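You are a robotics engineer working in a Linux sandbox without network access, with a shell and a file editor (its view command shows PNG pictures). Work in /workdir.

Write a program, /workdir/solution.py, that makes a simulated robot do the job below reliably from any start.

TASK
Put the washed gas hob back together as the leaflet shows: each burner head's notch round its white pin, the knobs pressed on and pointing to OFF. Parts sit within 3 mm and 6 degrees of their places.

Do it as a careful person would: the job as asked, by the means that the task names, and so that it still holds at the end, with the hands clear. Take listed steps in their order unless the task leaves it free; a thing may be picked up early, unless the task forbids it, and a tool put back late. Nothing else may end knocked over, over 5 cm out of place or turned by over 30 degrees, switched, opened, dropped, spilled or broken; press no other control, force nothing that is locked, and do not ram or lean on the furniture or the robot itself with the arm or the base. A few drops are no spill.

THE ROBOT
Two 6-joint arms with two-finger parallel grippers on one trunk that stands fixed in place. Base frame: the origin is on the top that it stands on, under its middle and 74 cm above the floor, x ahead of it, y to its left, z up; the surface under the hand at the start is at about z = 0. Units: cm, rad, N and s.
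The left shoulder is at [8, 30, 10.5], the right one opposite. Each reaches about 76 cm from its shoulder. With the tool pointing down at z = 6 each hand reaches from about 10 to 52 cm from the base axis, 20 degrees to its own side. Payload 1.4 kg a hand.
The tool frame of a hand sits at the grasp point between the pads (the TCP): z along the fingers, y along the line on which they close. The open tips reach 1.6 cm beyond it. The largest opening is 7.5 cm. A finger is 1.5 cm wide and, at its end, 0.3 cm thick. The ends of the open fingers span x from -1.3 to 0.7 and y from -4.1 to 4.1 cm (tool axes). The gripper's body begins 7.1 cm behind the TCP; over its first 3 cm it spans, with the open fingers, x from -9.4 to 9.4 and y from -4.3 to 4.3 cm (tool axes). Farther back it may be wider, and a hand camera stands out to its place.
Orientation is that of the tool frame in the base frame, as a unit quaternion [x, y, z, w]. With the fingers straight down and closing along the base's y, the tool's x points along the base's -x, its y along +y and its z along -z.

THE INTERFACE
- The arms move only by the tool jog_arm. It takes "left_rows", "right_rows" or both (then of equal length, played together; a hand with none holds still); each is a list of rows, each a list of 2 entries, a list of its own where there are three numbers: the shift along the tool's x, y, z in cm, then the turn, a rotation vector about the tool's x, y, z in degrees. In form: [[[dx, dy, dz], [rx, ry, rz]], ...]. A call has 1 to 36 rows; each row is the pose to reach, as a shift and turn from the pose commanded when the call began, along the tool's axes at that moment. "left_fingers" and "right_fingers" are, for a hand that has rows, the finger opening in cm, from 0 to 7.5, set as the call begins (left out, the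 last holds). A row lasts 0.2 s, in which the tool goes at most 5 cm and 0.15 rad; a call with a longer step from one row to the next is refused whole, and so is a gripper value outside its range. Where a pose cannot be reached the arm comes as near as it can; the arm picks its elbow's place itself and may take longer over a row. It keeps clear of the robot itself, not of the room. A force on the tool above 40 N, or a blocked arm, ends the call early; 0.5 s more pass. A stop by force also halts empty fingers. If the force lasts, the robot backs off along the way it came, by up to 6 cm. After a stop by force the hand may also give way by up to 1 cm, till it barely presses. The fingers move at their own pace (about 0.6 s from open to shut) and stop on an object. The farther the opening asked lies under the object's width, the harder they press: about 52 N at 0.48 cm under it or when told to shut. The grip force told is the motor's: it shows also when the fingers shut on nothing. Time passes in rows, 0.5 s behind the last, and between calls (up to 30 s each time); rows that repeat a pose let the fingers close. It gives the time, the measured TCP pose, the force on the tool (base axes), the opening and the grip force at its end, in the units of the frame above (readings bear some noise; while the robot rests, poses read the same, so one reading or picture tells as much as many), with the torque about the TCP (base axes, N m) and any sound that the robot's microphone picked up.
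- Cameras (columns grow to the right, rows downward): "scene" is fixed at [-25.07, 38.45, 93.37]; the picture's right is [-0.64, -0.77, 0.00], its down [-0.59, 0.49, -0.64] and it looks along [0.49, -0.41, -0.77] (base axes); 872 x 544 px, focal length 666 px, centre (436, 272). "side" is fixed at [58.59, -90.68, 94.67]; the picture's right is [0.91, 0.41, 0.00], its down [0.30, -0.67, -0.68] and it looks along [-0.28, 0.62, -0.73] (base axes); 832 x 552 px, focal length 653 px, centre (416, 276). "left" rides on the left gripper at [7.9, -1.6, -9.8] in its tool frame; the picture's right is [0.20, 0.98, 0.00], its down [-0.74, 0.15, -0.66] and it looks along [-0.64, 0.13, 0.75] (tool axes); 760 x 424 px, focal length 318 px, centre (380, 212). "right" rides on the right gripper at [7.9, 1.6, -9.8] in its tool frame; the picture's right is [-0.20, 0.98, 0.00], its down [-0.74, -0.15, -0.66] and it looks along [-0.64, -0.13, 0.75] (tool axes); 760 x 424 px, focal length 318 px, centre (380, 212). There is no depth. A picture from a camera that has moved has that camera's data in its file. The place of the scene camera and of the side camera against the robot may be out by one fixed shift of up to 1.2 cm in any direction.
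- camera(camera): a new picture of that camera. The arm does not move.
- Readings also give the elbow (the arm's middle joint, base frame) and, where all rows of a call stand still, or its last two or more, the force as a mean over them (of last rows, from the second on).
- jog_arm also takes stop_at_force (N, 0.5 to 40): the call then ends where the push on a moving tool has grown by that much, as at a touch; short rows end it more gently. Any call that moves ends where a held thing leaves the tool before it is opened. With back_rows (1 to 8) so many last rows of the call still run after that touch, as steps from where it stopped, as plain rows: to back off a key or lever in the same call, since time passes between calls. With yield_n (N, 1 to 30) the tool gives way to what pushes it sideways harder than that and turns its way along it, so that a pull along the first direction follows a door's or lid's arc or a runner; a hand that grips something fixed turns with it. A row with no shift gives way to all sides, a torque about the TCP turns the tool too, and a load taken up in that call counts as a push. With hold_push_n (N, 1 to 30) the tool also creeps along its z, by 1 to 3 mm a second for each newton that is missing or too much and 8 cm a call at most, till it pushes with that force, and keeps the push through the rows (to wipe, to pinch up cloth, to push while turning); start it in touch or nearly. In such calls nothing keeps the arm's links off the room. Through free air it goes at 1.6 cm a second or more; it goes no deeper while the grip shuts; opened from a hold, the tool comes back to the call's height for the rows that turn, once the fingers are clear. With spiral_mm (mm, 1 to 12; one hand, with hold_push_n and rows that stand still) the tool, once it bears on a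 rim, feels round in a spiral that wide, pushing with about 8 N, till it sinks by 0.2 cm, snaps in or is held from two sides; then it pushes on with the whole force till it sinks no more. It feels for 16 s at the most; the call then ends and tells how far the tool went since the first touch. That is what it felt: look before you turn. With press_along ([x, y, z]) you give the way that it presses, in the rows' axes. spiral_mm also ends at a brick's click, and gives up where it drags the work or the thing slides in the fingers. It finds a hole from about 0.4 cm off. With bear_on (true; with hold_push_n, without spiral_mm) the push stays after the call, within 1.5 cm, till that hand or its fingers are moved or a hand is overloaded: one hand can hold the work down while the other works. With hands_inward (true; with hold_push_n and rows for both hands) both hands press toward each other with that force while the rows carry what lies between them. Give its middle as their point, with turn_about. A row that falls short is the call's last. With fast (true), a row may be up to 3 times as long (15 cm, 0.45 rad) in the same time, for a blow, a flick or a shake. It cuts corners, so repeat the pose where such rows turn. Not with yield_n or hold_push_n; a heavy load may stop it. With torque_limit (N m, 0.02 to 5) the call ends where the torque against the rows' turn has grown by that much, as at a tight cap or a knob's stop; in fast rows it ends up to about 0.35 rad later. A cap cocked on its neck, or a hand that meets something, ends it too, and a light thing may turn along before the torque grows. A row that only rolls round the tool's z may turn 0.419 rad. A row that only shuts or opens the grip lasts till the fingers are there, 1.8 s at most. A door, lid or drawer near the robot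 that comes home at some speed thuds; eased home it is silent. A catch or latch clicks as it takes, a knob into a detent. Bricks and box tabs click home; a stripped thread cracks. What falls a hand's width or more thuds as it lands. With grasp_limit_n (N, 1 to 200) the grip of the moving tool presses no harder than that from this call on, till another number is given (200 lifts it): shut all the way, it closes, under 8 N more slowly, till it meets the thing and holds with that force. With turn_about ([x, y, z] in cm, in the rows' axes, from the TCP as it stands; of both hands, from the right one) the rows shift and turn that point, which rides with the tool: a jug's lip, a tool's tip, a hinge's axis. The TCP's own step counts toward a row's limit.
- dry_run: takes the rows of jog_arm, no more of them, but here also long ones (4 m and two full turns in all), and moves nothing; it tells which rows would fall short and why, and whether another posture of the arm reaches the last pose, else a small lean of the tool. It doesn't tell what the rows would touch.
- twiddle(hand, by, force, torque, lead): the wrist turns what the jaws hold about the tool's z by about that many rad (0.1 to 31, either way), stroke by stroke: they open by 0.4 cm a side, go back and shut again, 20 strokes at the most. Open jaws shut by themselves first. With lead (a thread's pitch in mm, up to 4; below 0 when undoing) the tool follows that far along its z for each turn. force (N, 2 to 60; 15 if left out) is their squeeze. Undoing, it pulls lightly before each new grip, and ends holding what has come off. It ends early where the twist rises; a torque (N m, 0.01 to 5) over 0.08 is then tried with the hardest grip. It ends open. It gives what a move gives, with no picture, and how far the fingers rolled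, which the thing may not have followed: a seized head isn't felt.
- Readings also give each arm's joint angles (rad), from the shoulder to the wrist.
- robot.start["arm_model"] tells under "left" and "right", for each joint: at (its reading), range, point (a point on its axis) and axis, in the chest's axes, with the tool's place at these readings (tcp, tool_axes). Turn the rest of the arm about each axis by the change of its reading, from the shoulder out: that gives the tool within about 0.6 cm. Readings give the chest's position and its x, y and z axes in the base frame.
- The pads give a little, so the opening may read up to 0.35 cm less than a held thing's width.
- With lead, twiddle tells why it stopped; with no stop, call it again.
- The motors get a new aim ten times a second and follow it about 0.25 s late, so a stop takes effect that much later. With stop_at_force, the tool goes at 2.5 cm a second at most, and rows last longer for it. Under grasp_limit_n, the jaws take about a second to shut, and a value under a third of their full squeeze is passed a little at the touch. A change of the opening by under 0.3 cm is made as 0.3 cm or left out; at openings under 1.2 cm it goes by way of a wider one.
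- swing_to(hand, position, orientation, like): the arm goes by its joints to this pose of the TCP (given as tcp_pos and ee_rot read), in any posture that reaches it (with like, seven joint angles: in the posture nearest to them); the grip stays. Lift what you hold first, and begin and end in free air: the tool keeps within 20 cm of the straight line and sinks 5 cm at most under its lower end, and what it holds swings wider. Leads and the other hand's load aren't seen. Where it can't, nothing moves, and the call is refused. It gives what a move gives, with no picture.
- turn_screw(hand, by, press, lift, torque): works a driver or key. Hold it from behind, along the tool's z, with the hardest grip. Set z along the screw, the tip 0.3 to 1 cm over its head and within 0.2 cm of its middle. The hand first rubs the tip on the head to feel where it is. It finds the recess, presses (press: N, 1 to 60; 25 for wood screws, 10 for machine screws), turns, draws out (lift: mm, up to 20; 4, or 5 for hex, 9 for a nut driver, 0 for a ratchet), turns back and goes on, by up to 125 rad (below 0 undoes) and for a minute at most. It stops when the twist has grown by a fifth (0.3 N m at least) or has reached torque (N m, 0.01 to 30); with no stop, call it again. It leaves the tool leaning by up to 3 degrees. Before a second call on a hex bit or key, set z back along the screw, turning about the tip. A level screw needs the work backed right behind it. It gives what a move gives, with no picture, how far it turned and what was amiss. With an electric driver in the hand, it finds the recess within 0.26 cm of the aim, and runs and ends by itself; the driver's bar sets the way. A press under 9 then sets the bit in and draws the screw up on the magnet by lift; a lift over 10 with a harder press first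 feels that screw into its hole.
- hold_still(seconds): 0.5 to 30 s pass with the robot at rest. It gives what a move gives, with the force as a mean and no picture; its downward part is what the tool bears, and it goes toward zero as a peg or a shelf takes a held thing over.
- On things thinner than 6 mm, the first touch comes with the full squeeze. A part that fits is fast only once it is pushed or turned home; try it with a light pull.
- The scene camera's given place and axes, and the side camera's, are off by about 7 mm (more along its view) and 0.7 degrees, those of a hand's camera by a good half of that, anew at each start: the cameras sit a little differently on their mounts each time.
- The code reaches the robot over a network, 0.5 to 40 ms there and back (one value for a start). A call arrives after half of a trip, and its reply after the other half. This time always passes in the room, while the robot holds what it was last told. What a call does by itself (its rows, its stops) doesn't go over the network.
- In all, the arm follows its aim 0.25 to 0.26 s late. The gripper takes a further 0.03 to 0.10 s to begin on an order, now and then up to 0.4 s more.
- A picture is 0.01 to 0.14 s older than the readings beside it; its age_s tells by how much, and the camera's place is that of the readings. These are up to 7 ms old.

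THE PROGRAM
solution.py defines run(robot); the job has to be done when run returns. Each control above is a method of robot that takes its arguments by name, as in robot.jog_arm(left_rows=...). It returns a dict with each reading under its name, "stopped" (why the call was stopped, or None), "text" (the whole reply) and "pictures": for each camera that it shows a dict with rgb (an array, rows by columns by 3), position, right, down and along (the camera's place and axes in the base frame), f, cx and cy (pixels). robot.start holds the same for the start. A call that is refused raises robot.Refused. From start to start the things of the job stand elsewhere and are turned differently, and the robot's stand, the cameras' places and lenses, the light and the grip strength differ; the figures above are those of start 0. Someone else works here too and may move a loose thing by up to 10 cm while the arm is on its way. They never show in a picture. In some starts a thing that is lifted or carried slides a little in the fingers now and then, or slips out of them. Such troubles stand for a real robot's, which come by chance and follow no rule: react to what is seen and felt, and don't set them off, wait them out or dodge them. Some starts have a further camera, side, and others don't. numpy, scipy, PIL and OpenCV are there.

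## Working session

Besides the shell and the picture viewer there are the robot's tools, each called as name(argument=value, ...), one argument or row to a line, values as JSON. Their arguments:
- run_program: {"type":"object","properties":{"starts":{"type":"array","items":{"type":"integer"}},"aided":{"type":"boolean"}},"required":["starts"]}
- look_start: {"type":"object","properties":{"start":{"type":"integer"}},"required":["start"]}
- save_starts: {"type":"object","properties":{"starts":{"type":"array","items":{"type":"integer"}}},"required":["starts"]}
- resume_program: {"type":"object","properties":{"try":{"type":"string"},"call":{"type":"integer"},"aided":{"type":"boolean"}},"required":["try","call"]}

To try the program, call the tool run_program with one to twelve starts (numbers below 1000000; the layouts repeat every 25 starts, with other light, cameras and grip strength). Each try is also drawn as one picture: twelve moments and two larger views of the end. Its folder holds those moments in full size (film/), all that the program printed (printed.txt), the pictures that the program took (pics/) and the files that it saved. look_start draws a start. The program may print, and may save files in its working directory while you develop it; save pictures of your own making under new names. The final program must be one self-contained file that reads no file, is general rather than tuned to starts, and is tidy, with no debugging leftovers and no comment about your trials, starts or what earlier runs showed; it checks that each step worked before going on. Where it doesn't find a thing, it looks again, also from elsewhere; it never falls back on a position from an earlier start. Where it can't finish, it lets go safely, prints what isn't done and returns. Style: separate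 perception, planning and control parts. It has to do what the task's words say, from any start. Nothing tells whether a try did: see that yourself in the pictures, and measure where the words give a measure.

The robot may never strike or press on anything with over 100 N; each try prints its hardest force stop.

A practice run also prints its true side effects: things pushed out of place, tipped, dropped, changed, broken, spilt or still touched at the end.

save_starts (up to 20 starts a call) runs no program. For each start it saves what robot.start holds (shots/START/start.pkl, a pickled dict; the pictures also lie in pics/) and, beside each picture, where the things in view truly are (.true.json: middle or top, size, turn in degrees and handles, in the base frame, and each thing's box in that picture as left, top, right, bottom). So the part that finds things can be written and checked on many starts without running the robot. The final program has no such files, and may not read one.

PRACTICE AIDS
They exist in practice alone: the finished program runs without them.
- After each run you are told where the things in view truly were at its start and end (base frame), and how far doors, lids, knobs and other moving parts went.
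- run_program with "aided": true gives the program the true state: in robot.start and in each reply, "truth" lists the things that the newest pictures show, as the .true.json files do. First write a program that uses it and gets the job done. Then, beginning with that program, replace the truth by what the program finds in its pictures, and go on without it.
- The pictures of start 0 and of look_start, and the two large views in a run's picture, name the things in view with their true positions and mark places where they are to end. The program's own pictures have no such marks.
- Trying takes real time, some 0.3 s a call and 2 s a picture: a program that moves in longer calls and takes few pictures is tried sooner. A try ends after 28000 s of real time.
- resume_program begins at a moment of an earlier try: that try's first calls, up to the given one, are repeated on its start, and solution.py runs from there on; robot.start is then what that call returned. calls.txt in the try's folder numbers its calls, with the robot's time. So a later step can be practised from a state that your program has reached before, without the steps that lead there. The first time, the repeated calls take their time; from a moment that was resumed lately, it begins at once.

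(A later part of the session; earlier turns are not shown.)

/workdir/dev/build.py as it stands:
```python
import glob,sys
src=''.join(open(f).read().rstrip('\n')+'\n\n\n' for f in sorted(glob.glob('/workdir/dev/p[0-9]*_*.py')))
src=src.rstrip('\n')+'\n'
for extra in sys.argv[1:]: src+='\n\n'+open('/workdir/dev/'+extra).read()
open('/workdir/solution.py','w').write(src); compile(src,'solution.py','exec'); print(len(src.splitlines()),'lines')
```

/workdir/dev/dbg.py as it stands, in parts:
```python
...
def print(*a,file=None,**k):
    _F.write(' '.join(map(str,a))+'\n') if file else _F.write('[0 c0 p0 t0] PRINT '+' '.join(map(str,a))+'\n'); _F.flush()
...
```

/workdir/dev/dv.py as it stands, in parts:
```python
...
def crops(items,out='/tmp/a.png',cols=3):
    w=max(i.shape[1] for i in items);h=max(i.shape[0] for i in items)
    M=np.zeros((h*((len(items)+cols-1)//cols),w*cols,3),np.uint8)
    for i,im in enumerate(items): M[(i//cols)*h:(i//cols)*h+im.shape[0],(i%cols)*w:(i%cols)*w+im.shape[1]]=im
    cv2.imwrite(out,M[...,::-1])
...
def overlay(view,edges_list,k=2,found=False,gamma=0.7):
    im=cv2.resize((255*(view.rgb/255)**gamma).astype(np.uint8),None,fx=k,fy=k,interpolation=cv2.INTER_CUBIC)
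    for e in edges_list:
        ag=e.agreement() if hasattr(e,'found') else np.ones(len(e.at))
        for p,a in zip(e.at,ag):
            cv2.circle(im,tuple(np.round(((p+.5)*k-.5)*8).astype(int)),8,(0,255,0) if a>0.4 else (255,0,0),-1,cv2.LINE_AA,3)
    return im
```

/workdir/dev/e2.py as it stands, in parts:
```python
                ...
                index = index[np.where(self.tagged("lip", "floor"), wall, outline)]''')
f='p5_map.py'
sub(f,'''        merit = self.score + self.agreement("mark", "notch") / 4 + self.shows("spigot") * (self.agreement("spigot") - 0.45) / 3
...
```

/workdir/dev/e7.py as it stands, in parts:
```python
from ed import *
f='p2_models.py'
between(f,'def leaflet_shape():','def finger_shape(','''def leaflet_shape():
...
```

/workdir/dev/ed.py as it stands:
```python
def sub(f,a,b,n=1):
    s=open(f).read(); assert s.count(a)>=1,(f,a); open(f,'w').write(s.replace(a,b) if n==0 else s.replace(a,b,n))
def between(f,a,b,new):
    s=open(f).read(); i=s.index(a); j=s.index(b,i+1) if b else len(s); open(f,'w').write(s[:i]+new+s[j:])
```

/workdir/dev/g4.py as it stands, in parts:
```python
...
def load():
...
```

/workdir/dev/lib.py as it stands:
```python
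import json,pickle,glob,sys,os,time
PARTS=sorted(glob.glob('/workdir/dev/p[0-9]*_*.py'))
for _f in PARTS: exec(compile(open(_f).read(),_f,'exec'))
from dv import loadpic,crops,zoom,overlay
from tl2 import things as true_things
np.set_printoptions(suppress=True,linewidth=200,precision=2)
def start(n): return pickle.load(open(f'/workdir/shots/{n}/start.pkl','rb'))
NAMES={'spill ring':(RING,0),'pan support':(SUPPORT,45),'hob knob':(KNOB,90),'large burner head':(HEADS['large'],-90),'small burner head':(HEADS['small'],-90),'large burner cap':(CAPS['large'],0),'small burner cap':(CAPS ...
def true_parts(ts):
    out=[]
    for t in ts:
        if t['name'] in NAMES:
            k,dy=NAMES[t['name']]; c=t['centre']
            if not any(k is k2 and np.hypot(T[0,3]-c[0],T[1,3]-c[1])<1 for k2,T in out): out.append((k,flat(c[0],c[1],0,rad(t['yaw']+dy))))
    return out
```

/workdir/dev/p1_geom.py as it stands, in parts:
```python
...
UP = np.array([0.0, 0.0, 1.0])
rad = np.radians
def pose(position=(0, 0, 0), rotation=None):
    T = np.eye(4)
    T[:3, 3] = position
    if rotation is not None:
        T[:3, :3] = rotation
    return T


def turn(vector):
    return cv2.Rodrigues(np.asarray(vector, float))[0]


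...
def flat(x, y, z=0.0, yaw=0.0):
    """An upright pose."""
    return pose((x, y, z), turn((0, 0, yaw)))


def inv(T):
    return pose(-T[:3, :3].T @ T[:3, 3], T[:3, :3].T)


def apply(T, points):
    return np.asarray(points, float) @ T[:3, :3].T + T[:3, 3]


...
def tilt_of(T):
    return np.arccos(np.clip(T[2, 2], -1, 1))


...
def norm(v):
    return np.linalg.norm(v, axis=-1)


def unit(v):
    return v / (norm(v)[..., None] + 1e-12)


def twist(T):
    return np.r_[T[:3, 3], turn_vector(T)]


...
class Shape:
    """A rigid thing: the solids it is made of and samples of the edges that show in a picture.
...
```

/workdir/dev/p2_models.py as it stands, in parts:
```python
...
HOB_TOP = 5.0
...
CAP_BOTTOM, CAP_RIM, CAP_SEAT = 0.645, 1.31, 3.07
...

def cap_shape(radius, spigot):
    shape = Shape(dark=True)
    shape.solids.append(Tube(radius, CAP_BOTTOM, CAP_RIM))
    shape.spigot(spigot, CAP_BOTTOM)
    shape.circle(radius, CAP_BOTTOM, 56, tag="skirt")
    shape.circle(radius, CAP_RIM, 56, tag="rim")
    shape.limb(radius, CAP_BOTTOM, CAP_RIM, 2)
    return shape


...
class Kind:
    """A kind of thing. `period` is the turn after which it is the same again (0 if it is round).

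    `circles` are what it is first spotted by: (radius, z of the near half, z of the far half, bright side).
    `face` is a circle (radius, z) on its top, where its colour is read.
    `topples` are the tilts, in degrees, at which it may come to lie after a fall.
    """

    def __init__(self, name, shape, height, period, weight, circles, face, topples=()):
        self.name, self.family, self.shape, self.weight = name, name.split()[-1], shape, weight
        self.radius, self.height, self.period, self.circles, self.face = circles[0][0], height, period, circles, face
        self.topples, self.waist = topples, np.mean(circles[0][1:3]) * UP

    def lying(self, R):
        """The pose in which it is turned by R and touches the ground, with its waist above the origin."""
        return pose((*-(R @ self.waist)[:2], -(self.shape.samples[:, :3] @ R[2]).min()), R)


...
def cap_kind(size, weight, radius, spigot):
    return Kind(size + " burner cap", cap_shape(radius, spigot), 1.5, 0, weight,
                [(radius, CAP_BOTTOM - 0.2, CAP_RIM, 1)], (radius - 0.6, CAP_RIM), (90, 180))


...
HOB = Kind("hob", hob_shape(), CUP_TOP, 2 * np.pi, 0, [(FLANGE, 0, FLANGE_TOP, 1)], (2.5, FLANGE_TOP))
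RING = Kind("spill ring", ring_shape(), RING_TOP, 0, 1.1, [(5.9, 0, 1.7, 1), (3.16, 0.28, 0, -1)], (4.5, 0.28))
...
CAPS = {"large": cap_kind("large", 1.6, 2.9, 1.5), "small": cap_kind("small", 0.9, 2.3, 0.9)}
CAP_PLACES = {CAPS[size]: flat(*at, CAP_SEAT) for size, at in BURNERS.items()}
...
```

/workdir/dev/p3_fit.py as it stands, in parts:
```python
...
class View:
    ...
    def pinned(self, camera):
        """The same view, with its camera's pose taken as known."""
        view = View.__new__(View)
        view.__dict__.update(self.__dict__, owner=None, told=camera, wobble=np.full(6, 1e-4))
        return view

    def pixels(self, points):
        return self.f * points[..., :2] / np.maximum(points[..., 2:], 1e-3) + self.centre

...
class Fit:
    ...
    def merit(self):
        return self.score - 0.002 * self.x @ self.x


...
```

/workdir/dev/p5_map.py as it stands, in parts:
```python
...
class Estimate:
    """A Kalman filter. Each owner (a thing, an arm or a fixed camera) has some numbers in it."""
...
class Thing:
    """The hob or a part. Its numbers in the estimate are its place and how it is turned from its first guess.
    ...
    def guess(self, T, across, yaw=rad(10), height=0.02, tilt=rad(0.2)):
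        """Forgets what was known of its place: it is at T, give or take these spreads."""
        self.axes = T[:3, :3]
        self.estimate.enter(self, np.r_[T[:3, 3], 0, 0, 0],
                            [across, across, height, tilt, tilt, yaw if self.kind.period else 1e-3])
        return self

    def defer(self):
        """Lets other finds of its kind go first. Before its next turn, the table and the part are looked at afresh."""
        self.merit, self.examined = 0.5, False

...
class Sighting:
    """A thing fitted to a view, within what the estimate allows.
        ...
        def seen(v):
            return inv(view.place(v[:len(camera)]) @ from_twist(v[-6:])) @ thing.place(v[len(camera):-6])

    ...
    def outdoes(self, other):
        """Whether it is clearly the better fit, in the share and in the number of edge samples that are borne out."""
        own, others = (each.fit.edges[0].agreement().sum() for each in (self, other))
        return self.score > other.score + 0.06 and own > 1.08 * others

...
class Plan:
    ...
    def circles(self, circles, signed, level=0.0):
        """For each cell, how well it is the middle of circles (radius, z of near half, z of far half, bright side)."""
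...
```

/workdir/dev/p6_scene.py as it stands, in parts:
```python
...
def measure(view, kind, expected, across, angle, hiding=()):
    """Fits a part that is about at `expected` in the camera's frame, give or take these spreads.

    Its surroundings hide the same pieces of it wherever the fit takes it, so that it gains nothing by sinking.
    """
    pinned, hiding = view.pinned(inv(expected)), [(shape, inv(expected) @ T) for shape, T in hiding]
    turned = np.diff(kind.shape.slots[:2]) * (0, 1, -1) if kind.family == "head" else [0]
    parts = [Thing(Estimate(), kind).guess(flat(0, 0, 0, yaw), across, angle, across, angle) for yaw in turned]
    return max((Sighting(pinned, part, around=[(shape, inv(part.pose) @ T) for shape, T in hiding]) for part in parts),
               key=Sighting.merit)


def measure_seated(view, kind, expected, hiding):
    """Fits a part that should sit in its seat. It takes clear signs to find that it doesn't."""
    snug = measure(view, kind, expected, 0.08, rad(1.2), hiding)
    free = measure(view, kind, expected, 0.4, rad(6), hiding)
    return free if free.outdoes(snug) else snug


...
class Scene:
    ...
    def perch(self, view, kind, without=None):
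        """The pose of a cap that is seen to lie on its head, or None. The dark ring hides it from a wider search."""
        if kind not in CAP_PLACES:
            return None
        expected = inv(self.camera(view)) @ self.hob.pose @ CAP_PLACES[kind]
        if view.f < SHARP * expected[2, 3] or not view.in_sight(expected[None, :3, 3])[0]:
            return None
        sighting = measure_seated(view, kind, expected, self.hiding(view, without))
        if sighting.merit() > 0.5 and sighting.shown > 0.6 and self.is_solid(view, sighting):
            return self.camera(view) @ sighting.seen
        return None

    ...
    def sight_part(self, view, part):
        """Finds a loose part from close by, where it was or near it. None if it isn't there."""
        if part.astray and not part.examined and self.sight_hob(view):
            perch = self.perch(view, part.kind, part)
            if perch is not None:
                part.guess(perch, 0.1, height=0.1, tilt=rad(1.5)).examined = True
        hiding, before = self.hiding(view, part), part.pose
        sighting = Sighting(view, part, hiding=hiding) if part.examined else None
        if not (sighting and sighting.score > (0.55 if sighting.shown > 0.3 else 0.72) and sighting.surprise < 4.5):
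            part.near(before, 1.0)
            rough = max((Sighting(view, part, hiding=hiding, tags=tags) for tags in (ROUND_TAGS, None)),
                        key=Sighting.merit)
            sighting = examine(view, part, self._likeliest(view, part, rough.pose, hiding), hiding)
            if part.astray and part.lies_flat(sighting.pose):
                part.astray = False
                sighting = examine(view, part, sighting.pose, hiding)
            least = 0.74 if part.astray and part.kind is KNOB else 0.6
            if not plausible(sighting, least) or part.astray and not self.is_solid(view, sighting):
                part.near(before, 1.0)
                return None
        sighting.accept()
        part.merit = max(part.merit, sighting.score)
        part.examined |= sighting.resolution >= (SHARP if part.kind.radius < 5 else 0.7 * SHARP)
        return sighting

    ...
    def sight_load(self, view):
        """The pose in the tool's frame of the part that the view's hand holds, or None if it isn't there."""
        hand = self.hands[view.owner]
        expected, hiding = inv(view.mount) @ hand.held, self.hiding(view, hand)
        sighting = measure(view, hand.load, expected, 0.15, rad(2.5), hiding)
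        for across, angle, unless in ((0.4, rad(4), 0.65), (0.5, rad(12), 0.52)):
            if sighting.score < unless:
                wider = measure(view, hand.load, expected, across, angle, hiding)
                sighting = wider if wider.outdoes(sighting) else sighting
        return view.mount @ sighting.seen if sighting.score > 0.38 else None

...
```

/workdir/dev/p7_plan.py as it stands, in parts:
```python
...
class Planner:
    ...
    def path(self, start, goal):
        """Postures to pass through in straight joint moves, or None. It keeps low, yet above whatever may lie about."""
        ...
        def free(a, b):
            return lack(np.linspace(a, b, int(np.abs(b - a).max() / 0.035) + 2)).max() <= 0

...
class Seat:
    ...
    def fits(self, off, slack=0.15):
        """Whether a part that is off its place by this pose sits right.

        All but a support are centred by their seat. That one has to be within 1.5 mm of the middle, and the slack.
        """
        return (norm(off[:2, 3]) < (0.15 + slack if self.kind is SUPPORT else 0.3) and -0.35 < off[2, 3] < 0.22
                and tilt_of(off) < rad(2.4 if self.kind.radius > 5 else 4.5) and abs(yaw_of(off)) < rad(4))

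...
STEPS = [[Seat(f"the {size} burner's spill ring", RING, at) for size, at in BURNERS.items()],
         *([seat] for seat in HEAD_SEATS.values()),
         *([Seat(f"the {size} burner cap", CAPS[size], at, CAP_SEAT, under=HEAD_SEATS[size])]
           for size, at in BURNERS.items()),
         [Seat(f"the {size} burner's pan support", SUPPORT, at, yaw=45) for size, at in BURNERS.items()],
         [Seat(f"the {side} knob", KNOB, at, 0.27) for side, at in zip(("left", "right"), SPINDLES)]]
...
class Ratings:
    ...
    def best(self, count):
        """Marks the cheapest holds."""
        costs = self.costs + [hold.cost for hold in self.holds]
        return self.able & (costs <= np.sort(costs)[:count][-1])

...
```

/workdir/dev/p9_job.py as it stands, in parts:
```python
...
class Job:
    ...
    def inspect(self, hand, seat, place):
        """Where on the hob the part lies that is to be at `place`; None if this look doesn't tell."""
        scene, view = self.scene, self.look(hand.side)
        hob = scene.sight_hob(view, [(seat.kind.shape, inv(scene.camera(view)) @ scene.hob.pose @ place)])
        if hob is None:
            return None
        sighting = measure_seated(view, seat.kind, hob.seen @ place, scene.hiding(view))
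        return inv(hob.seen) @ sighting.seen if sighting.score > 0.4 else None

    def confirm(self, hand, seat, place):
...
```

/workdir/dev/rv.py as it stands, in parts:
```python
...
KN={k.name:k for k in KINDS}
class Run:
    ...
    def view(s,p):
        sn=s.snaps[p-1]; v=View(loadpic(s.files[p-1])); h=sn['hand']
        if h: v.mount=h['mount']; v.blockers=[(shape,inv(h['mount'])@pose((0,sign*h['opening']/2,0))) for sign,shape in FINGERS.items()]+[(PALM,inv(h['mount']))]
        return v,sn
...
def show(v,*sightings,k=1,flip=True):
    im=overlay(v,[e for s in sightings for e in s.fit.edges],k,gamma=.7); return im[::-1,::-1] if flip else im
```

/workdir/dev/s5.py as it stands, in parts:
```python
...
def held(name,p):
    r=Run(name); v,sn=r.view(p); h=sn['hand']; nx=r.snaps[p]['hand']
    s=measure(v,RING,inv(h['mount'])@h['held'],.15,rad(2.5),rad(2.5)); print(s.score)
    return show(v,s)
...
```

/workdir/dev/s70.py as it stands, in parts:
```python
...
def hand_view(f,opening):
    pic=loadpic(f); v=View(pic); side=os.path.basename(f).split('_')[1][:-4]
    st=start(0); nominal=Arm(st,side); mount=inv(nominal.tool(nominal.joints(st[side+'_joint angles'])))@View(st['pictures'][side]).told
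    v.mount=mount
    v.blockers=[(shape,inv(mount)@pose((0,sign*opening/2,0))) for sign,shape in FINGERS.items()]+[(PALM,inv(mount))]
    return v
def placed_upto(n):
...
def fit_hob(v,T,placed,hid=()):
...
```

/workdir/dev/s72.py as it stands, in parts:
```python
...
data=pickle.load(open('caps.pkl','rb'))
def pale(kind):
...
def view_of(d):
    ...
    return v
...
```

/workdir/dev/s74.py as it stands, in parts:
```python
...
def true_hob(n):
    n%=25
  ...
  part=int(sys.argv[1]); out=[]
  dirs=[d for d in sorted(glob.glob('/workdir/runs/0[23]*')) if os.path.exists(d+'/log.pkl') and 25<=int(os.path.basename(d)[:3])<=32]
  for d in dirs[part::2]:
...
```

```bash
cd /workdir/dev; pkill -f s74.py; sed -n '204,275p' ../runs/035_start160/calls.txt | awk '{printf "%s:%s ", $1, $4}' | sed 's/jog_arm/J/g; s/camera/CAM/g; s/dry_run/d/g'; echo; cat > s76.py <<'EOF'
from s70 import *
from s72 import pale
ims=[]; kind=CAPS['large']; placed=placed_upto(4)
fs=[f for f in sorted(glob.glob('/workdir/runs/035_start160/pics/*.png')) if 207<=int(os.path.basename(f)[:3])<=275]
for f in fs:
    v=hand_view(f,5.8); h=fit_hob(v,flat(38.4,-21,HOB_TOP),placed); exp=h.seen@CAP_PLACES[kind]
    hiding=[(HOB.shape,h.seen)]+[(s,h.seen@T) for s,T in placed]
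    def d(s): t=twist(inv(exp)@s.seen); return '%.2f %s %s'%(s.score,t[:3],np.degrees(t[3:5]).round())
    out=[max((measure(v,k,exp@pose(z*UP),0.15,rad(2.5),hiding) for z in (0,1.1)),key=lambda s:s.score) for k in (kind,pale(kind))]
    print(os.path.basename(f),'hob %.2f'%h.score,'el %.0f'%np.degrees(np.arcsin(unit(inv(exp)[:3,3])[2])),'| dark',d(out[0]),'| pale',d(out[1]))
    im=overlay(v,out[1].fit.edges,2,gamma=.55); c=(v.pixels(exp[:3,3])*2).astype(int); im=np.pad(im,((250,250),(250,250),(0,0)))
    ims.append(im[c[1]+80:c[1]+430,c[0]+75:c[0]+425])
crops(ims[:16],cols=4)
EOF
./py s76.py
```

```text
204:d 205:J 206:J 207:CAM 208:d 209:J 210:J 211:J 212:CAM 213:d 214:J 215:CAM 216:d 217:J 218:CAM 219:d 220:J 221:CAM 222:d 223:J 224:CAM 225:J 226:d 227:J 228:CAM 229:CAM 230:CAM 231:d 232:J 233:CAM 234:d 235:J 236:CAM 237:d 238:J 239:CAM 240:J 241:J 242:J 243:CAM 244:d 245:J 246:CAM 247:d 248:J 249:CAM 250:d 251:J 252:J 253:CAM 254:d 255:J 256:J 257:J 258:CAM 259:CAM 260:d 261:J 262:d 263:J 264:CAM 265:d 266:J 267:CAM 268:d 269:J 270:CAM 271:d 272:J 273:CAM 274:J 275:d 
207_right.png hob 0.45 el 71 | dark 0.67 [ 0.04 -0.13  1.27] [-6.  2.] | pale 0.82 [ 0.08 -0.02  1.14] [ 3. -1.]
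211_right.png hob 0.46 el 75 | dark 0.63 [-0.07  0.15  0.67] [ 2. -1.] | pale 0.75 [-0.07  0.14  0.92] [ 3. -2.]
215_right.png hob 0.52 el 72 | dark 0.67 [0.08 0.14 0.13] [ 3. -0.] | pale 0.76 [0.09 0.06 0.26] [ 4. -1.]
218_right.png hob 0.46 el 75 | dark 0.58 [-0.13 -0.07  0.17] [ 2. -1.] | pale 0.72 [-0.09 -0.14  0.33] [ 3. -3.]
221_right.png hob 0.54 el 78 | dark 0.59 [0.06 0.06 1.09] [-0.  1.] | pale 0.68 [0.06 0.06 1.07] [-0.  1.]
226_right.png hob 0.52 el 78 | dark 0.55 [0.08 0.12 0.99] [0. 2.] | pale 0.62 [0.1  0.12 0.89] [-0.  1.]
228_right.png hob 0.53 el 78 | dark 0.57 [0.02 0.16 1.07] [-0.  0.] | pale 0.65 [0.02 0.16 1.06] [-0.  0.]
232_right.png hob 0.49 el 77 | dark 0.48 [0.1  0.4  1.07] [-1.  2.] | pale 0.62 [0.09 0.26 1.14] [-1.  0.]
234_right.png hob 0.48 el 77 | dark 0.46 [0.09 0.45 1.17] [-1.  0.] | pale 0.59 [0.07 0.29 1.26] [-1. -0.]
238_right.png hob 0.44 el 68 | dark 0.65 [-0.06 -0.12  1.11] [-1. -1.] | pale 0.79 [-0.04 -0.1   1.15] [-1. -2.]
242_right.png hob 0.40 el 67 | dark 0.55 [0.08 0.11 1.03] [-2.  1.] | pale 0.80 [0.19 0.24 0.62] [ 1. -1.]
248_right.png hob 0.55 el 72 | dark 0.39 [ 0.13  0.09 -0.13] [-2.  1.] | pale 0.76 [ 0.05 -0.03  0.13] [-0.  1.]
251_right.png hob 0.59 el 77 | dark 0.56 [0.08 0.01 0.22] [-1.  3.] | pale 0.81 [ 0.04 -0.04  0.09] [0. 1.]
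254_right.png hob 0.60 el 78 | dark 0.52 [0.06 0.02 0.15] [-2.  3.] | pale 0.83 [ 0.03 -0.03  0.03] [-0.  1.]
257_right.png hob 0.44 el 51 | dark 0.61 [ 0.09 -0.03 -0.02] [-1. -3.] | pale 0.82 [-0.1  -0.    0.17] [ 0. -1.]
260_right.png hob 0.46 el 40 | dark 0.74 [0.02 0.07 0.01] [ 0. -1.] | pale 0.77 [-0.05  0.03  0.07] [-0. -1.]
265_right.png hob 0.61 el 48 | dark 0.65 [0.06 0.03 0.02] [0. 0.] | pale 0.85 [-0.02  0.08  0.12] [0. 1.]
266_right.png hob 0.60 el 47 | dark 0.65 [ 0.01  0.05 -0.01] [-0.  0.] | pale 0.85 [-0.06  0.09  0.07] [0. 1.]
267_right.png hob 0.61 el 48 | dark 0.66 [ 0.05  0.03 -0.01] [0. 0.] | pale 0.85 [-0.04  0.08  0.1 ] [0. 1.]
270_right.png hob 0.63 el 22 | dark 0.00 [-0.  0.  0.] [0. 0.] | pale 0.00 [-0.  0.  0.] [0. 0.]
273_right.png hob 0.76 el 15 | dark 0.00 [ 0. -0. -0.] [0. 0.] | pale 0.00 [ 0. -0. -0.] [0. 0.]
```

View /tmp/a.png

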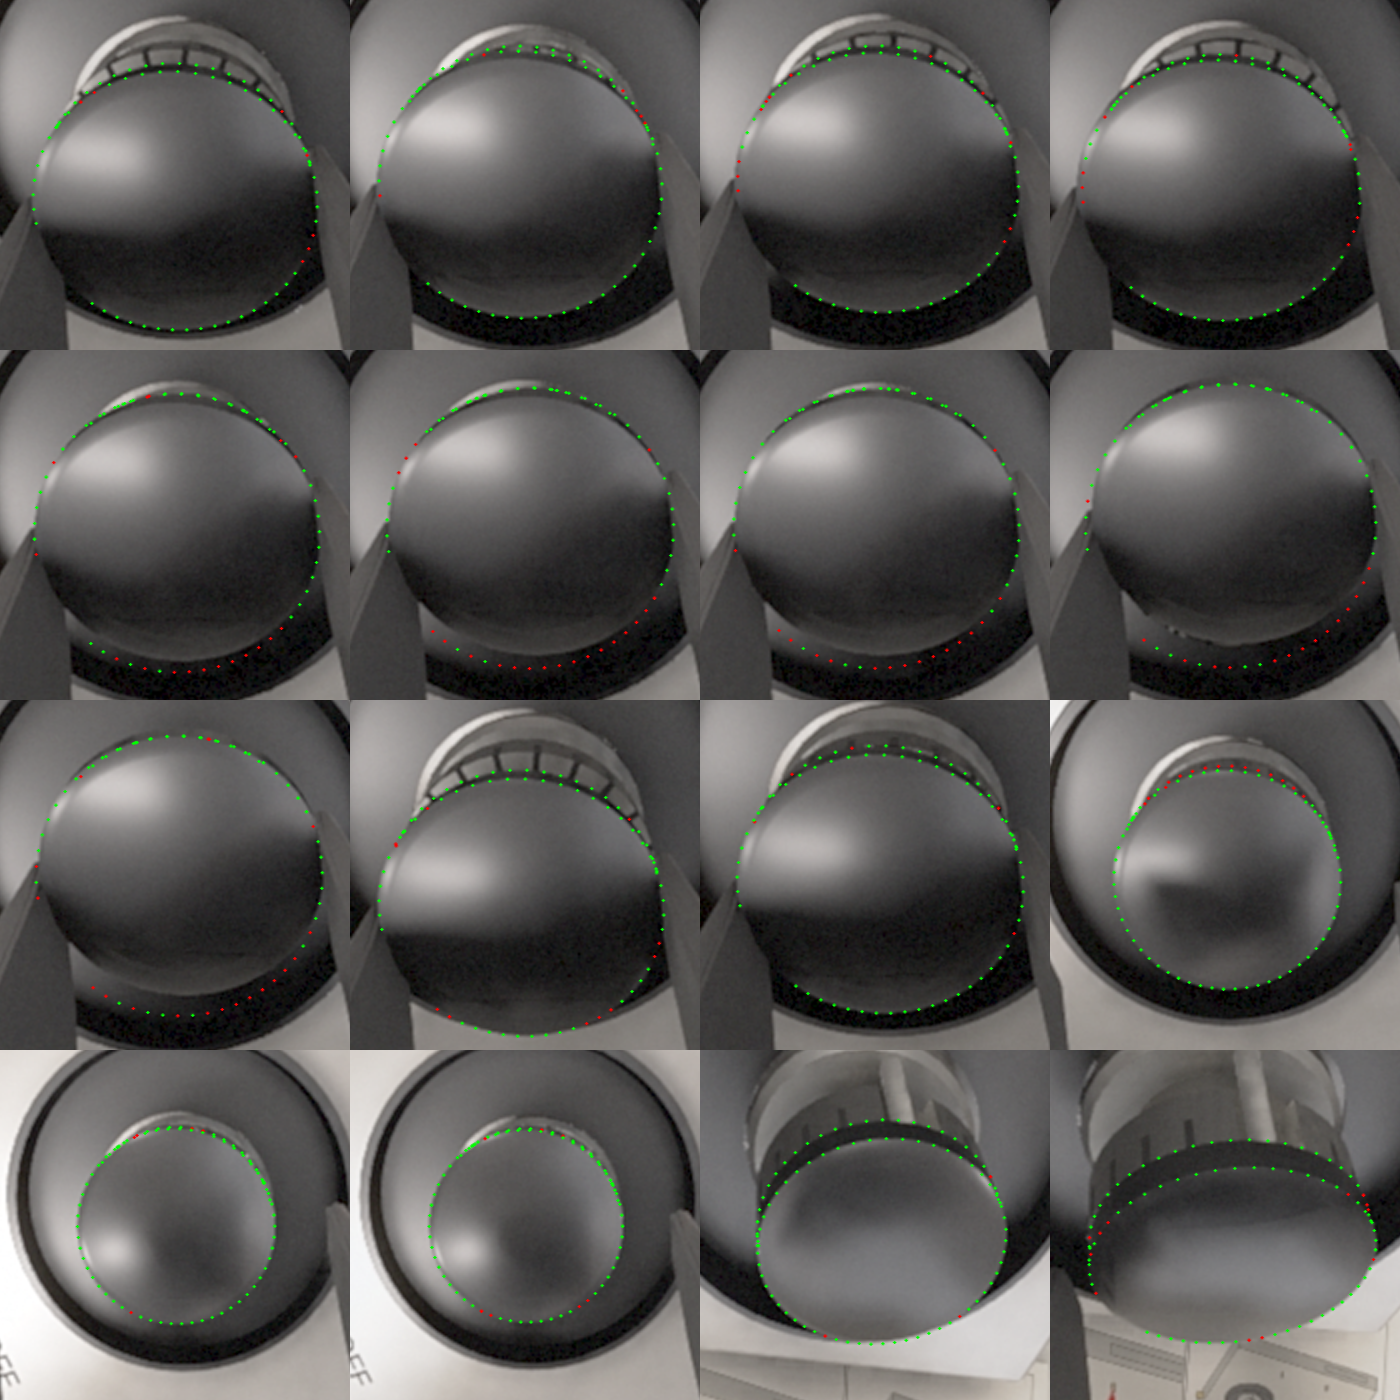

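```bash
cd /workdir/dev; cat > s77.py <<'EOF'
# replays the carries of caps with several ways of tracking them
from rv import *
from s72 import pale
from s74 import true_hob
import re
def track(v,k,held,hiding,steps):
    E=inv(v.mount)@held; s=measure(v,k,E,0.15,rad(2.5),hiding)
    for a,b,unless in steps:
        if s.score<unless:
            w=measure(v,k,E,a,rad(b),hiding); s=w if w.outdoes(s) else s
    return s
WAYS={'dark':(0,((0.4,4,.65),(.5,12,.52))),'pale':(1,((0.4,4,.65),(.5,12,.52))),'paleW':(1,((0.4,4,.8),(.5,12,.75))),'darkW':(0,((0.4,4,.8),(.5,12,.75)))}
part=int(sys.argv[1]); out=[]
dirs=[d for d in sorted(glob.glob('/workdir/runs/0[23]*')) if os.path.exists(d+'/log.pkl') and 23<=int(os.path.basename(d)[:3])<=32]
for d in dirs[part::2]:
    name=os.path.basename(d); H=true_hob(int(name.split('start')[1]))
    if H is None: continue
    r=Run(name); held=None
    for p,sn in enumerate(r.snaps,1):
        h=sn['hand']
        if not (h and h['load'] and 'cap' in h['load']) or not sn['truth']: held=None if h else held; continue
        kind=KN[h['load']]; held=held or {w:h['held'] for w in WAYS}
        v,_=r.view(p); v=v.pinned(sn['camera']); v.wobble=np.r_[[0.3]*3,[rad(.7)]*3]
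        placed=[(KN[n].shape,T) for n,T in sn['placed']]; W=inv(sn['camera'])@sn['hob']
        hiding=[(HOB.shape,W)]+[(s,W@T) for s,T in placed]; ss={}
        for w,(pl,steps) in WAYS.items():
            ss[w]=track(v,pale(kind) if pl else kind,held[w],hiding,steps); held[w]=v.mount@ss[w].seen
        ts=[t for t in sn['truth'] if t['name']==kind.name]
        if not ts or norm(np.subtract(ts[0]['centre'][:2],(H@CAP_PLACES[kind])[:2,3]))>3: continue
        hb=Sighting(v,Thing(Estimate(),HOB).guess(sn['hob'],0.1,rad(.2)),placed,hiding=[(kind.shape,ss['dark'].seen)])
        if hb.score<0.45: continue
        out.append(dict(name=name,p=p,truth=ts[0],elev=np.degrees(np.arcsin(unit(inv(ss['dark'].seen)[:3,3])[2])),**{w:(s.score,H@inv(hb.seen)@s.seen) for w,s in ss.items()}))
    pickle.dump(out,open(f'held_out{part}.pkl','wb'))
EOF
(timeout 570 ./py s77.py 0 > /tmp/o0 2>&1 & timeout 570 ./py s77.py 1 > /tmp/o1 2>&1; wait); tail -n3 /tmp/o0 /tmp/o1; cat > s78.py <<'EOF'
from rv import *
R=pickle.load(open('held_out0.pkl','rb'))+pickle.load(open('held_out1.pkl','rb'))
print(len(R),len({r['name'] for r in R}))
q=lambda a: np.quantile(a,(0,.02,.1,.5,.9,.98,1))
for sel,rows in (('all',R),('steep',[r for r in R if r['elev']>62])):
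  for w in ('dark','darkW','pale','paleW'):
    e=np.array([apply(r[w][1],0.75*UP)-r['truth']['centre'] for r in rows]); e[:,2]-=np.median(e[:,2])
    t=np.array([np.degrees(tilt_of(r[w][1]))-r['truth']['tilt'] for r in rows])
    print(sel,w,len(rows),'score',q([r[w][0] for r in rows])[:4],'xy',q(norm(e[:,:2]))[3:],'z',q(abs(e[:,2]))[3:],'tilt',q(abs(t))[3:])
EOF
./py s78.py
```

```text
==> /tmp/o0 <==

==> /tmp/o1 <==
326 45
all dark 326 score [0.58 0.62 0.68 0.86] xy [ 0.09  0.16  0.24 18.98] z [0.04 0.1  0.17 3.3 ] tilt [ 0.43  0.94 10.33 11.57]
all darkW 326 score [0.58 0.63 0.69 0.86] xy [ 0.09  0.16  0.23 18.98] z [0.04 0.11 0.22 3.29] tilt [ 0.43  0.94  5.02 11.36]
all pale 326 score [0.6  0.66 0.74 0.82] xy [ 0.08  0.14  0.19 18.76] z [0.03 0.09 0.12 3.45] tilt [0.46 0.94 1.44 1.94]
all paleW 326 score [0.6  0.66 0.74 0.82] xy [ 0.08  0.14  0.19 18.76] z [0.03 0.09 0.12 3.45] tilt [0.46 0.94 1.44 1.94]
steep dark 51 score [0.58 0.6  0.61 0.67] xy [0.11 0.17 0.24 0.31] z [0.04 0.14 0.21 0.24] tilt [ 0.63 10.84 11.43 11.57]
steep darkW 51 score [0.58 0.6  0.62 0.68] xy [0.11 0.17 0.22 0.24] z [0.06 0.23 0.26 0.3 ] tilt [ 0.63  5.15  8.21 11.36]
steep pale 51 score [0.75 0.75 0.78 0.84] xy [0.11 0.15 0.16 0.17] z [0.03 0.06 0.08 0.1 ] tilt [0.54 0.98 1.29 1.39]
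steep paleW 51 score [0.75 0.75 0.78 0.84] xy [0.11 0.15 0.16 0.17] z [0.03 0.06 0.08 0.1 ] tilt [0.54 0.98 1.29 1.39]
```

```bash
cd /workdir/dev; cat > s79.py <<'EOF'
# a cap that has slid: how often is it found again
from rv import *
from s72 import pale
import re
def track(v,k,held,hiding,steps):
    E=inv(v.mount)@held; s=measure(v,k,E,0.15,rad(2.5),hiding)
    for a,b,unless in steps:
        if s.score<unless:
            w=measure(v,k,E,a,rad(b),hiding); s=w if w.outdoes(s) else s
    return s
WAYS={'dark':(0,((0.4,4,.65),(.5,12,.52))),'pale':(1,((0.4,4,.65),(.5,12,.52))),'paleM':(1,((0.4,4,.8),(.5,12,.67))),'paleW':(1,((0.4,4,.8),(.5,12,.75))),'paleA':(1,((0.4,4,2),(.5,12,2)))}
part=int(sys.argv[1]); out=[]; rng=np.random.default_rng(part)
dirs=[d for d in sorted(glob.glob('/workdir/runs/0[23]*')) if os.path.exists(d+'/log.pkl') and 26<=int(os.path.basename(d)[:3])<=32]
for d in dirs[part::2]:
    name=os.path.basename(d); r=Run(name); held=None
    for p,sn in enumerate(r.snaps,1):
        h=sn['hand']
        if not (h and h['load'] and 'cap' in h['load']): held=None if h else held; continue
        kind=KN[h['load']]; held=h['held'] if held is None else held
        v,_=r.view(p); placed=[(KN[n].shape,T) for n,T in sn['placed']]; W=inv(sn['camera'])@sn['hob']
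        hiding=[(HOB.shape,W)]+[(s,W@T) for s,T in placed]
        s=track(v,pale(kind),held,hiding,WAYS['paleW'][1]); held=v.mount@s.seen
        if s.score<0.74: continue
        at=held[:3,3]; off=pose(at)@pose((rng.normal(0,.25),0,rng.normal(0,.3)),turn((0,rng.normal(0,rad(6)),0)))@pose(-at)
        row={'over':norm(apply(inv(W),s.seen[:3,3])[:2]-CAP_PLACES[kind][:2,3])<3}
        for w,(pl,steps) in WAYS.items():
            t=track(v,pale(kind) if pl else kind,off@held,hiding,steps); e=inv(s.seen)@t.seen; row[w]=(norm(e[:3,3]),np.degrees(tilt_of(e)),t.score)
        out.append(row)
    pickle.dump(out,open(f'slid_out{part}.pkl','wb'))
EOF
(timeout 560 ./py s79.py 0 > /tmp/o0 2>&1 & timeout 560 ./py s79.py 1 > /tmp/o1 2>&1; wait); tail -n3 /tmp/o0 /tmp/o1; cat > s80.py <<'EOF'
import pickle,numpy as np
R=pickle.load(open('slid_out0.pkl','rb'))+pickle.load(open('slid_out1.pkl','rb'))
for over in (0,1):
  for w in ('dark','pale','paleM','paleW','paleA'):
    a=np.array([r[w] for r in R if r['over']==over]); bad=(a[:,0]>0.2)|(a[:,1]>3.5); print(over,w,len(a),'bad',bad.sum(),np.quantile(a[bad,2],(0,.5,.9,1)).round(2) if bad.any() else '')
EOF
./py s80.py
```

```text
==> /tmp/o0 <==

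==> /tmp/o1 <==
0 dark 56 bad 16 [0.56 0.76 0.82 0.87]
0 pale 56 bad 3 [0.58 0.68 0.7  0.71]
0 paleM 56 bad 1 [0.58 0.58 0.58 0.58]
0 paleW 56 bad 1 [0.58 0.58 0.58 0.58]
0 paleA 56 bad 1 [0.58 0.58 0.58 0.58]
1 dark 179 bad 79 [0.56 0.74 0.8  0.86]
1 pale 179 bad 29 [0.59 0.69 0.74 0.75]
1 paleM 179 bad 14 [0.59 0.69 0.75 0.82]
1 paleW 179 bad 10 [0.59 0.69 0.76 0.82]
1 paleA 179 bad 10 [0.59 0.69 0.76 0.82]
```

```bash
cd /workdir/dev; cat > s81.py <<'EOF'
# parts that have slid: how often are they found again
from rv import *
from s72 import pale
import re
def tracks(v,k,held,hiding):
    E=inv(v.mount)@held; ms=[measure(v,k,E,a,rad(b),hiding) for a,b in ((0.15,2.5),(0.4,4),(.5,12))]; out=[]
    for th in ((.65,.52),(.8,.75),(2,2)):
        s=ms[0]
        for w,unless in zip(ms[1:],th):
            if s.score<unless: s=w if w.outdoes(s) else s
        out.append(s)
    return out
part=int(sys.argv[1]); out=[]; rng=np.random.default_rng(part)
dirs=[d for d in sorted(glob.glob('/workdir/runs/0[23]*')) if os.path.exists(d+'/log.pkl') and 28<=int(os.path.basename(d)[:3])<=32]
for d in dirs[part::2]:
    name=os.path.basename(d); r=Run(name)
    for p,sn in enumerate(r.snaps[:-1],1):
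        h=sn['hand']; nx=r.snaps[p]['hand']
        if not (h and h['load'] and 'cap' not in h['load'] and nx and nx['load']==h['load']) or rng.random()<0.55: continue
        kind=KN[h['load']]; held=nx['held']
        v,_=r.view(p); placed=[(KN[n].shape,T) for n,T in sn['placed']]; W=inv(sn['camera'])@sn['hob']
        hiding=[(HOB.shape,W)]+[(s,W@T) for s,T in placed]; ref=inv(v.mount)@held
        at=np.array([0,0,0.8]); off=pose(at)@pose((rng.normal(0,.2),0,rng.normal(0,.25)),turn((0,rng.normal(0,rad(5 if kind.radius<5 else 3)),0)))@pose(-at)
        row={'kind':kind.family,'name':name,'p':p}
        for nm,k in (('own',kind),('pale',pale(kind)))[:1+kind.shape.dark]:
            for case,T in (('slid',off@held),('still',held)):
                row[nm,case]=[(norm(e[:3,3]),np.degrees(norm(twist(e)[3:5 if kind is RING else 6])),t.score) for t in tracks(v,k,T,hiding) for e in [inv(ref)@t.seen]]
        out.append(row)
    pickle.dump(out,open(f'slid2_out{part}.pkl','wb'))
EOF
cat > s82.py <<'EOF'
import pickle,numpy as np
R=pickle.load(open('slid2_out0.pkl','rb'))+pickle.load(open('slid2_out1.pkl','rb'))
for fam in ('ring','head','support','knob'):
  for key in [(a,b) for b in ('slid','still') for a in ('own','pale')]:
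    a=np.array([r[key] for r in R if r['kind']==fam and key in r])
    if len(a): bad=(a[...,0]>0.2)|(a[...,1]>(3.5 if fam in('head','knob') else 2)); print(fam,key,len(a),'bad',bad.sum(0),'score',np.quantile(a[:,0,2],(.05,.5)).round(2))
EOF
(timeout 1100 ./py s81.py 0 > /tmp/o0 2>&1 & timeout 1100 ./py s81.py 1 > /tmp/o1 2>&1; wait); tail -n3 /tmp/o0 /tmp/o1; ./py s82.py
```

```text
Still running in the background as job /tmp/bash_jobs.1000/bef6f38af0b6 (pid 10681).
```

```bash
cat /tmp/bash_jobs.1000/bef6f38af0b6/stdout
```

```text
==> /tmp/o0 <==

==> /tmp/o1 <==
ring ('own', 'slid') 75 bad [3 3 3] score [0.52 0.74]
ring ('pale', 'slid') 75 bad [0 0 0] score [0.67 0.77]
ring ('own', 'still') 75 bad [0 0 0] score [0.57 0.74]
ring ('pale', 'still') 75 bad [0 0 0] score [0.69 0.77]
head ('own', 'slid') 65 bad [0 0 0] score [0.84 0.9 ]
head ('own', 'still') 65 bad [0 0 0] score [0.84 0.9 ]
support ('own', 'slid') 188 bad [7 7 7] score [0.62 0.75]
support ('pale', 'slid') 188 bad [13 13 13] score [0.51 0.79]
support ('own', 'still') 188 bad [0 0 0] score [0.66 0.76]
support ('pale', 'still') 188 bad [0 0 0] score [0.71 0.8 ]
knob ('own', 'slid') 91 bad [27 13 11] score [0.71 0.82]
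knob ('pale', 'slid') 91 bad [14  9  9] score [0.66 0.74]
knob ('own', 'still') 91 bad [0 0 0] score [0.75 0.85]
knob ('pale', 'still') 91 bad [0 0 0] score [0.71 0.76]
```

```bash
cd /workdir/dev; cat > e71.py <<'EOF'
from ed import *
sub('p2_models.py','''def cap_shape(radius, spigot):
    shape = Shape(dark=True)
''','''def cap_shape(radius, spigot, dark):
    shape = Shape(dark=dark)
''')
sub('p2_models.py','''    `topples` are the tilts, in degrees, at which it may come to lie after a fall.
''','''    `topples` are the tilts, in degrees, at which it may come to lie after a fall.
    `seated_shape` stands for it in the hand and on the hob, where a glossy part may outshine what is behind it.
''')
sub('p2_models.py','''circles, face, topples=()):''','''circles, face, topples=(), seated_shape=None):''')
sub('p2_models.py','''        self.topples, self.waist = topples, np.mean(circles[0][1:3]) * UP
''','''        self.topples, self.waist, self.seated_shape = topples, np.mean(circles[0][1:3]) * UP, seated_shape or shape
''')
sub('p2_models.py','''    return Kind(size + " burner cap", cap_shape(radius, spigot), 1.5, 0, weight,
                [(radius, CAP_BOTTOM - 0.2, CAP_RIM, 1)], (radius - 0.6, CAP_RIM), (90, 180))
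''','''    return Kind(size + " burner cap", cap_shape(radius, spigot, dark=True), 1.5, 0, weight,
                [(radius, CAP_BOTTOM - 0.2, CAP_RIM, 1)], (radius - 0.6, CAP_RIM), (90, 180),
                cap_shape(radius, spigot, dark=False))
''')
sub('p5_map.py','''    def defer(self):''','''    def seated(self):
        """From now on it is fitted as a part in the hand or on the hob."""
        self.shape = self.kind.seated_shape
        return self

    def defer(self):''')
EOF
./py e71.py; grep -n "def measure" -A24 p5_map.py | head -30; grep -n "measure_seated\|\.shape is\|is kind.shape\|is not kind.shape" p*_*.py | cut -c1-170
```

```text
p6_scene.py:44:def measure_seated(view, kind, expected, hiding):
p6_scene.py:191:        tried = [T[:3, 3] for shape, T in self.things(doubtful=False) if shape is kind.shape] * 4
p6_scene.py:207:        twins = [place for shape, place in things if shape is kind.shape and norm((place - T)[:3, 3]) < 1.5]
p6_scene.py:234:        sighting = measure_seated(view, kind, expected, self.hiding(view, without))
p6_scene.py:325:        around = [(shape, world @ T) for shape, T in self.hiding(view) if shape is not kind.shape]
p9_job.py:372:        sighting = measure_seated(view, seat.kind, hob.seen @ place, scene.hiding(view))
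```

```bash
cd /workdir/dev; cat > e72.py <<'EOF'
from ed import *
sub('p6_scene.py','''    parts = [Thing(Estimate(), kind).guess(flat(0, 0, 0, yaw), across, angle, across, angle) for yaw in turned]
''','''    parts = [Thing(Estimate(), kind).seated().guess(flat(0, 0, 0, yaw), across, angle, across, angle) for yaw in turned]
''')
sub('p6_scene.py','''    """Fits a part that should sit in its seat. It takes clear signs to find that it doesn't."""
''','''    """Fits a part that should sit in its seat; None if it doesn't show. It takes clear signs to find it askew."""
''')
sub('p6_scene.py','''    return free if free.outdoes(snug) else snug
''','''    best = free if free.outdoes(snug) else snug
    shows = best.merit() > 0.62 if kind.family == "cap" else best.score > 0.4  # a bare head has much a cap's outline
    return best if shows else None
''')
sub('p6_scene.py','''        if sighting.merit() > 0.5 and sighting.shown > 0.6 and''','''        if sighting and sighting.shown > 0.6 and''')
sub('p6_scene.py','''                part.guess(perch, 0.1,''','''                part.seated().guess(perch, 0.1,''')
sub('p6_scene.py','''        for across, angle, unless in ((0.4, rad(4), 0.65), (0.5, rad(12), 0.52)):
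            if sighting.score < unless:
''','''        for across, angle in ((0.4, rad(4)), (0.5, rad(12))):  # it may have slid
            if sighting.score < 0.85:
''')
sub('p9_job.py','''        return inv(hob.seen) @ sighting.seen if sighting.score > 0.4 else None
''','''        return inv(hob.seen) @ sighting.seen if sighting else None
''')
EOF
./py e72.py; python3 build.py; ./py lint.py; cat > s83.py <<'EOF'
from rv import *
from s72 import view_of,data
part=int(sys.argv[1]); res={}
for d in data[part::2]:
    if d['hs']<0.4: continue
    v=view_of(d); kind=CAPS[d['size']]; exp=d['seen']@CAP_PLACES[kind]
    hiding=[(HOB.shape,d['seen'])]+[(KN[n].shape,d['seen']@T) for n,T in d['placed']]
    s=measure_seated(v,kind,exp,hiding); key=d['what'],s and bool(STEPS[3][0].fits(inv(exp)@s.seen)); res[key]=res.get(key,0)+1
    if key not in (('cap',True),('head',None)): print(d['name'],d['p'],key,s and s.merit())
print(res)
EOF
(./py s83.py 0 & ./py s83.py 1; wait)
```

```text
2743 lines
unused def run 2736
2744 lines; over 120: 0 over 125: 0 max 120
no docstring: ['ring_shape', 'support_shape', 'knob_shape', 'cap_shape', '_take', 'overview']
{('head', None): 83, ('cap', True): 86}
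035_start157 276 ('cap', None) None
{('head', None): 84, ('cap', True): 84, ('cap', None): 1}
```

```bash
cd /workdir/dev; mkdir -p bak/v13; cp p*_*.py bak/v13/; python3 build.py dbg.py
```

```text
2829 lines
```

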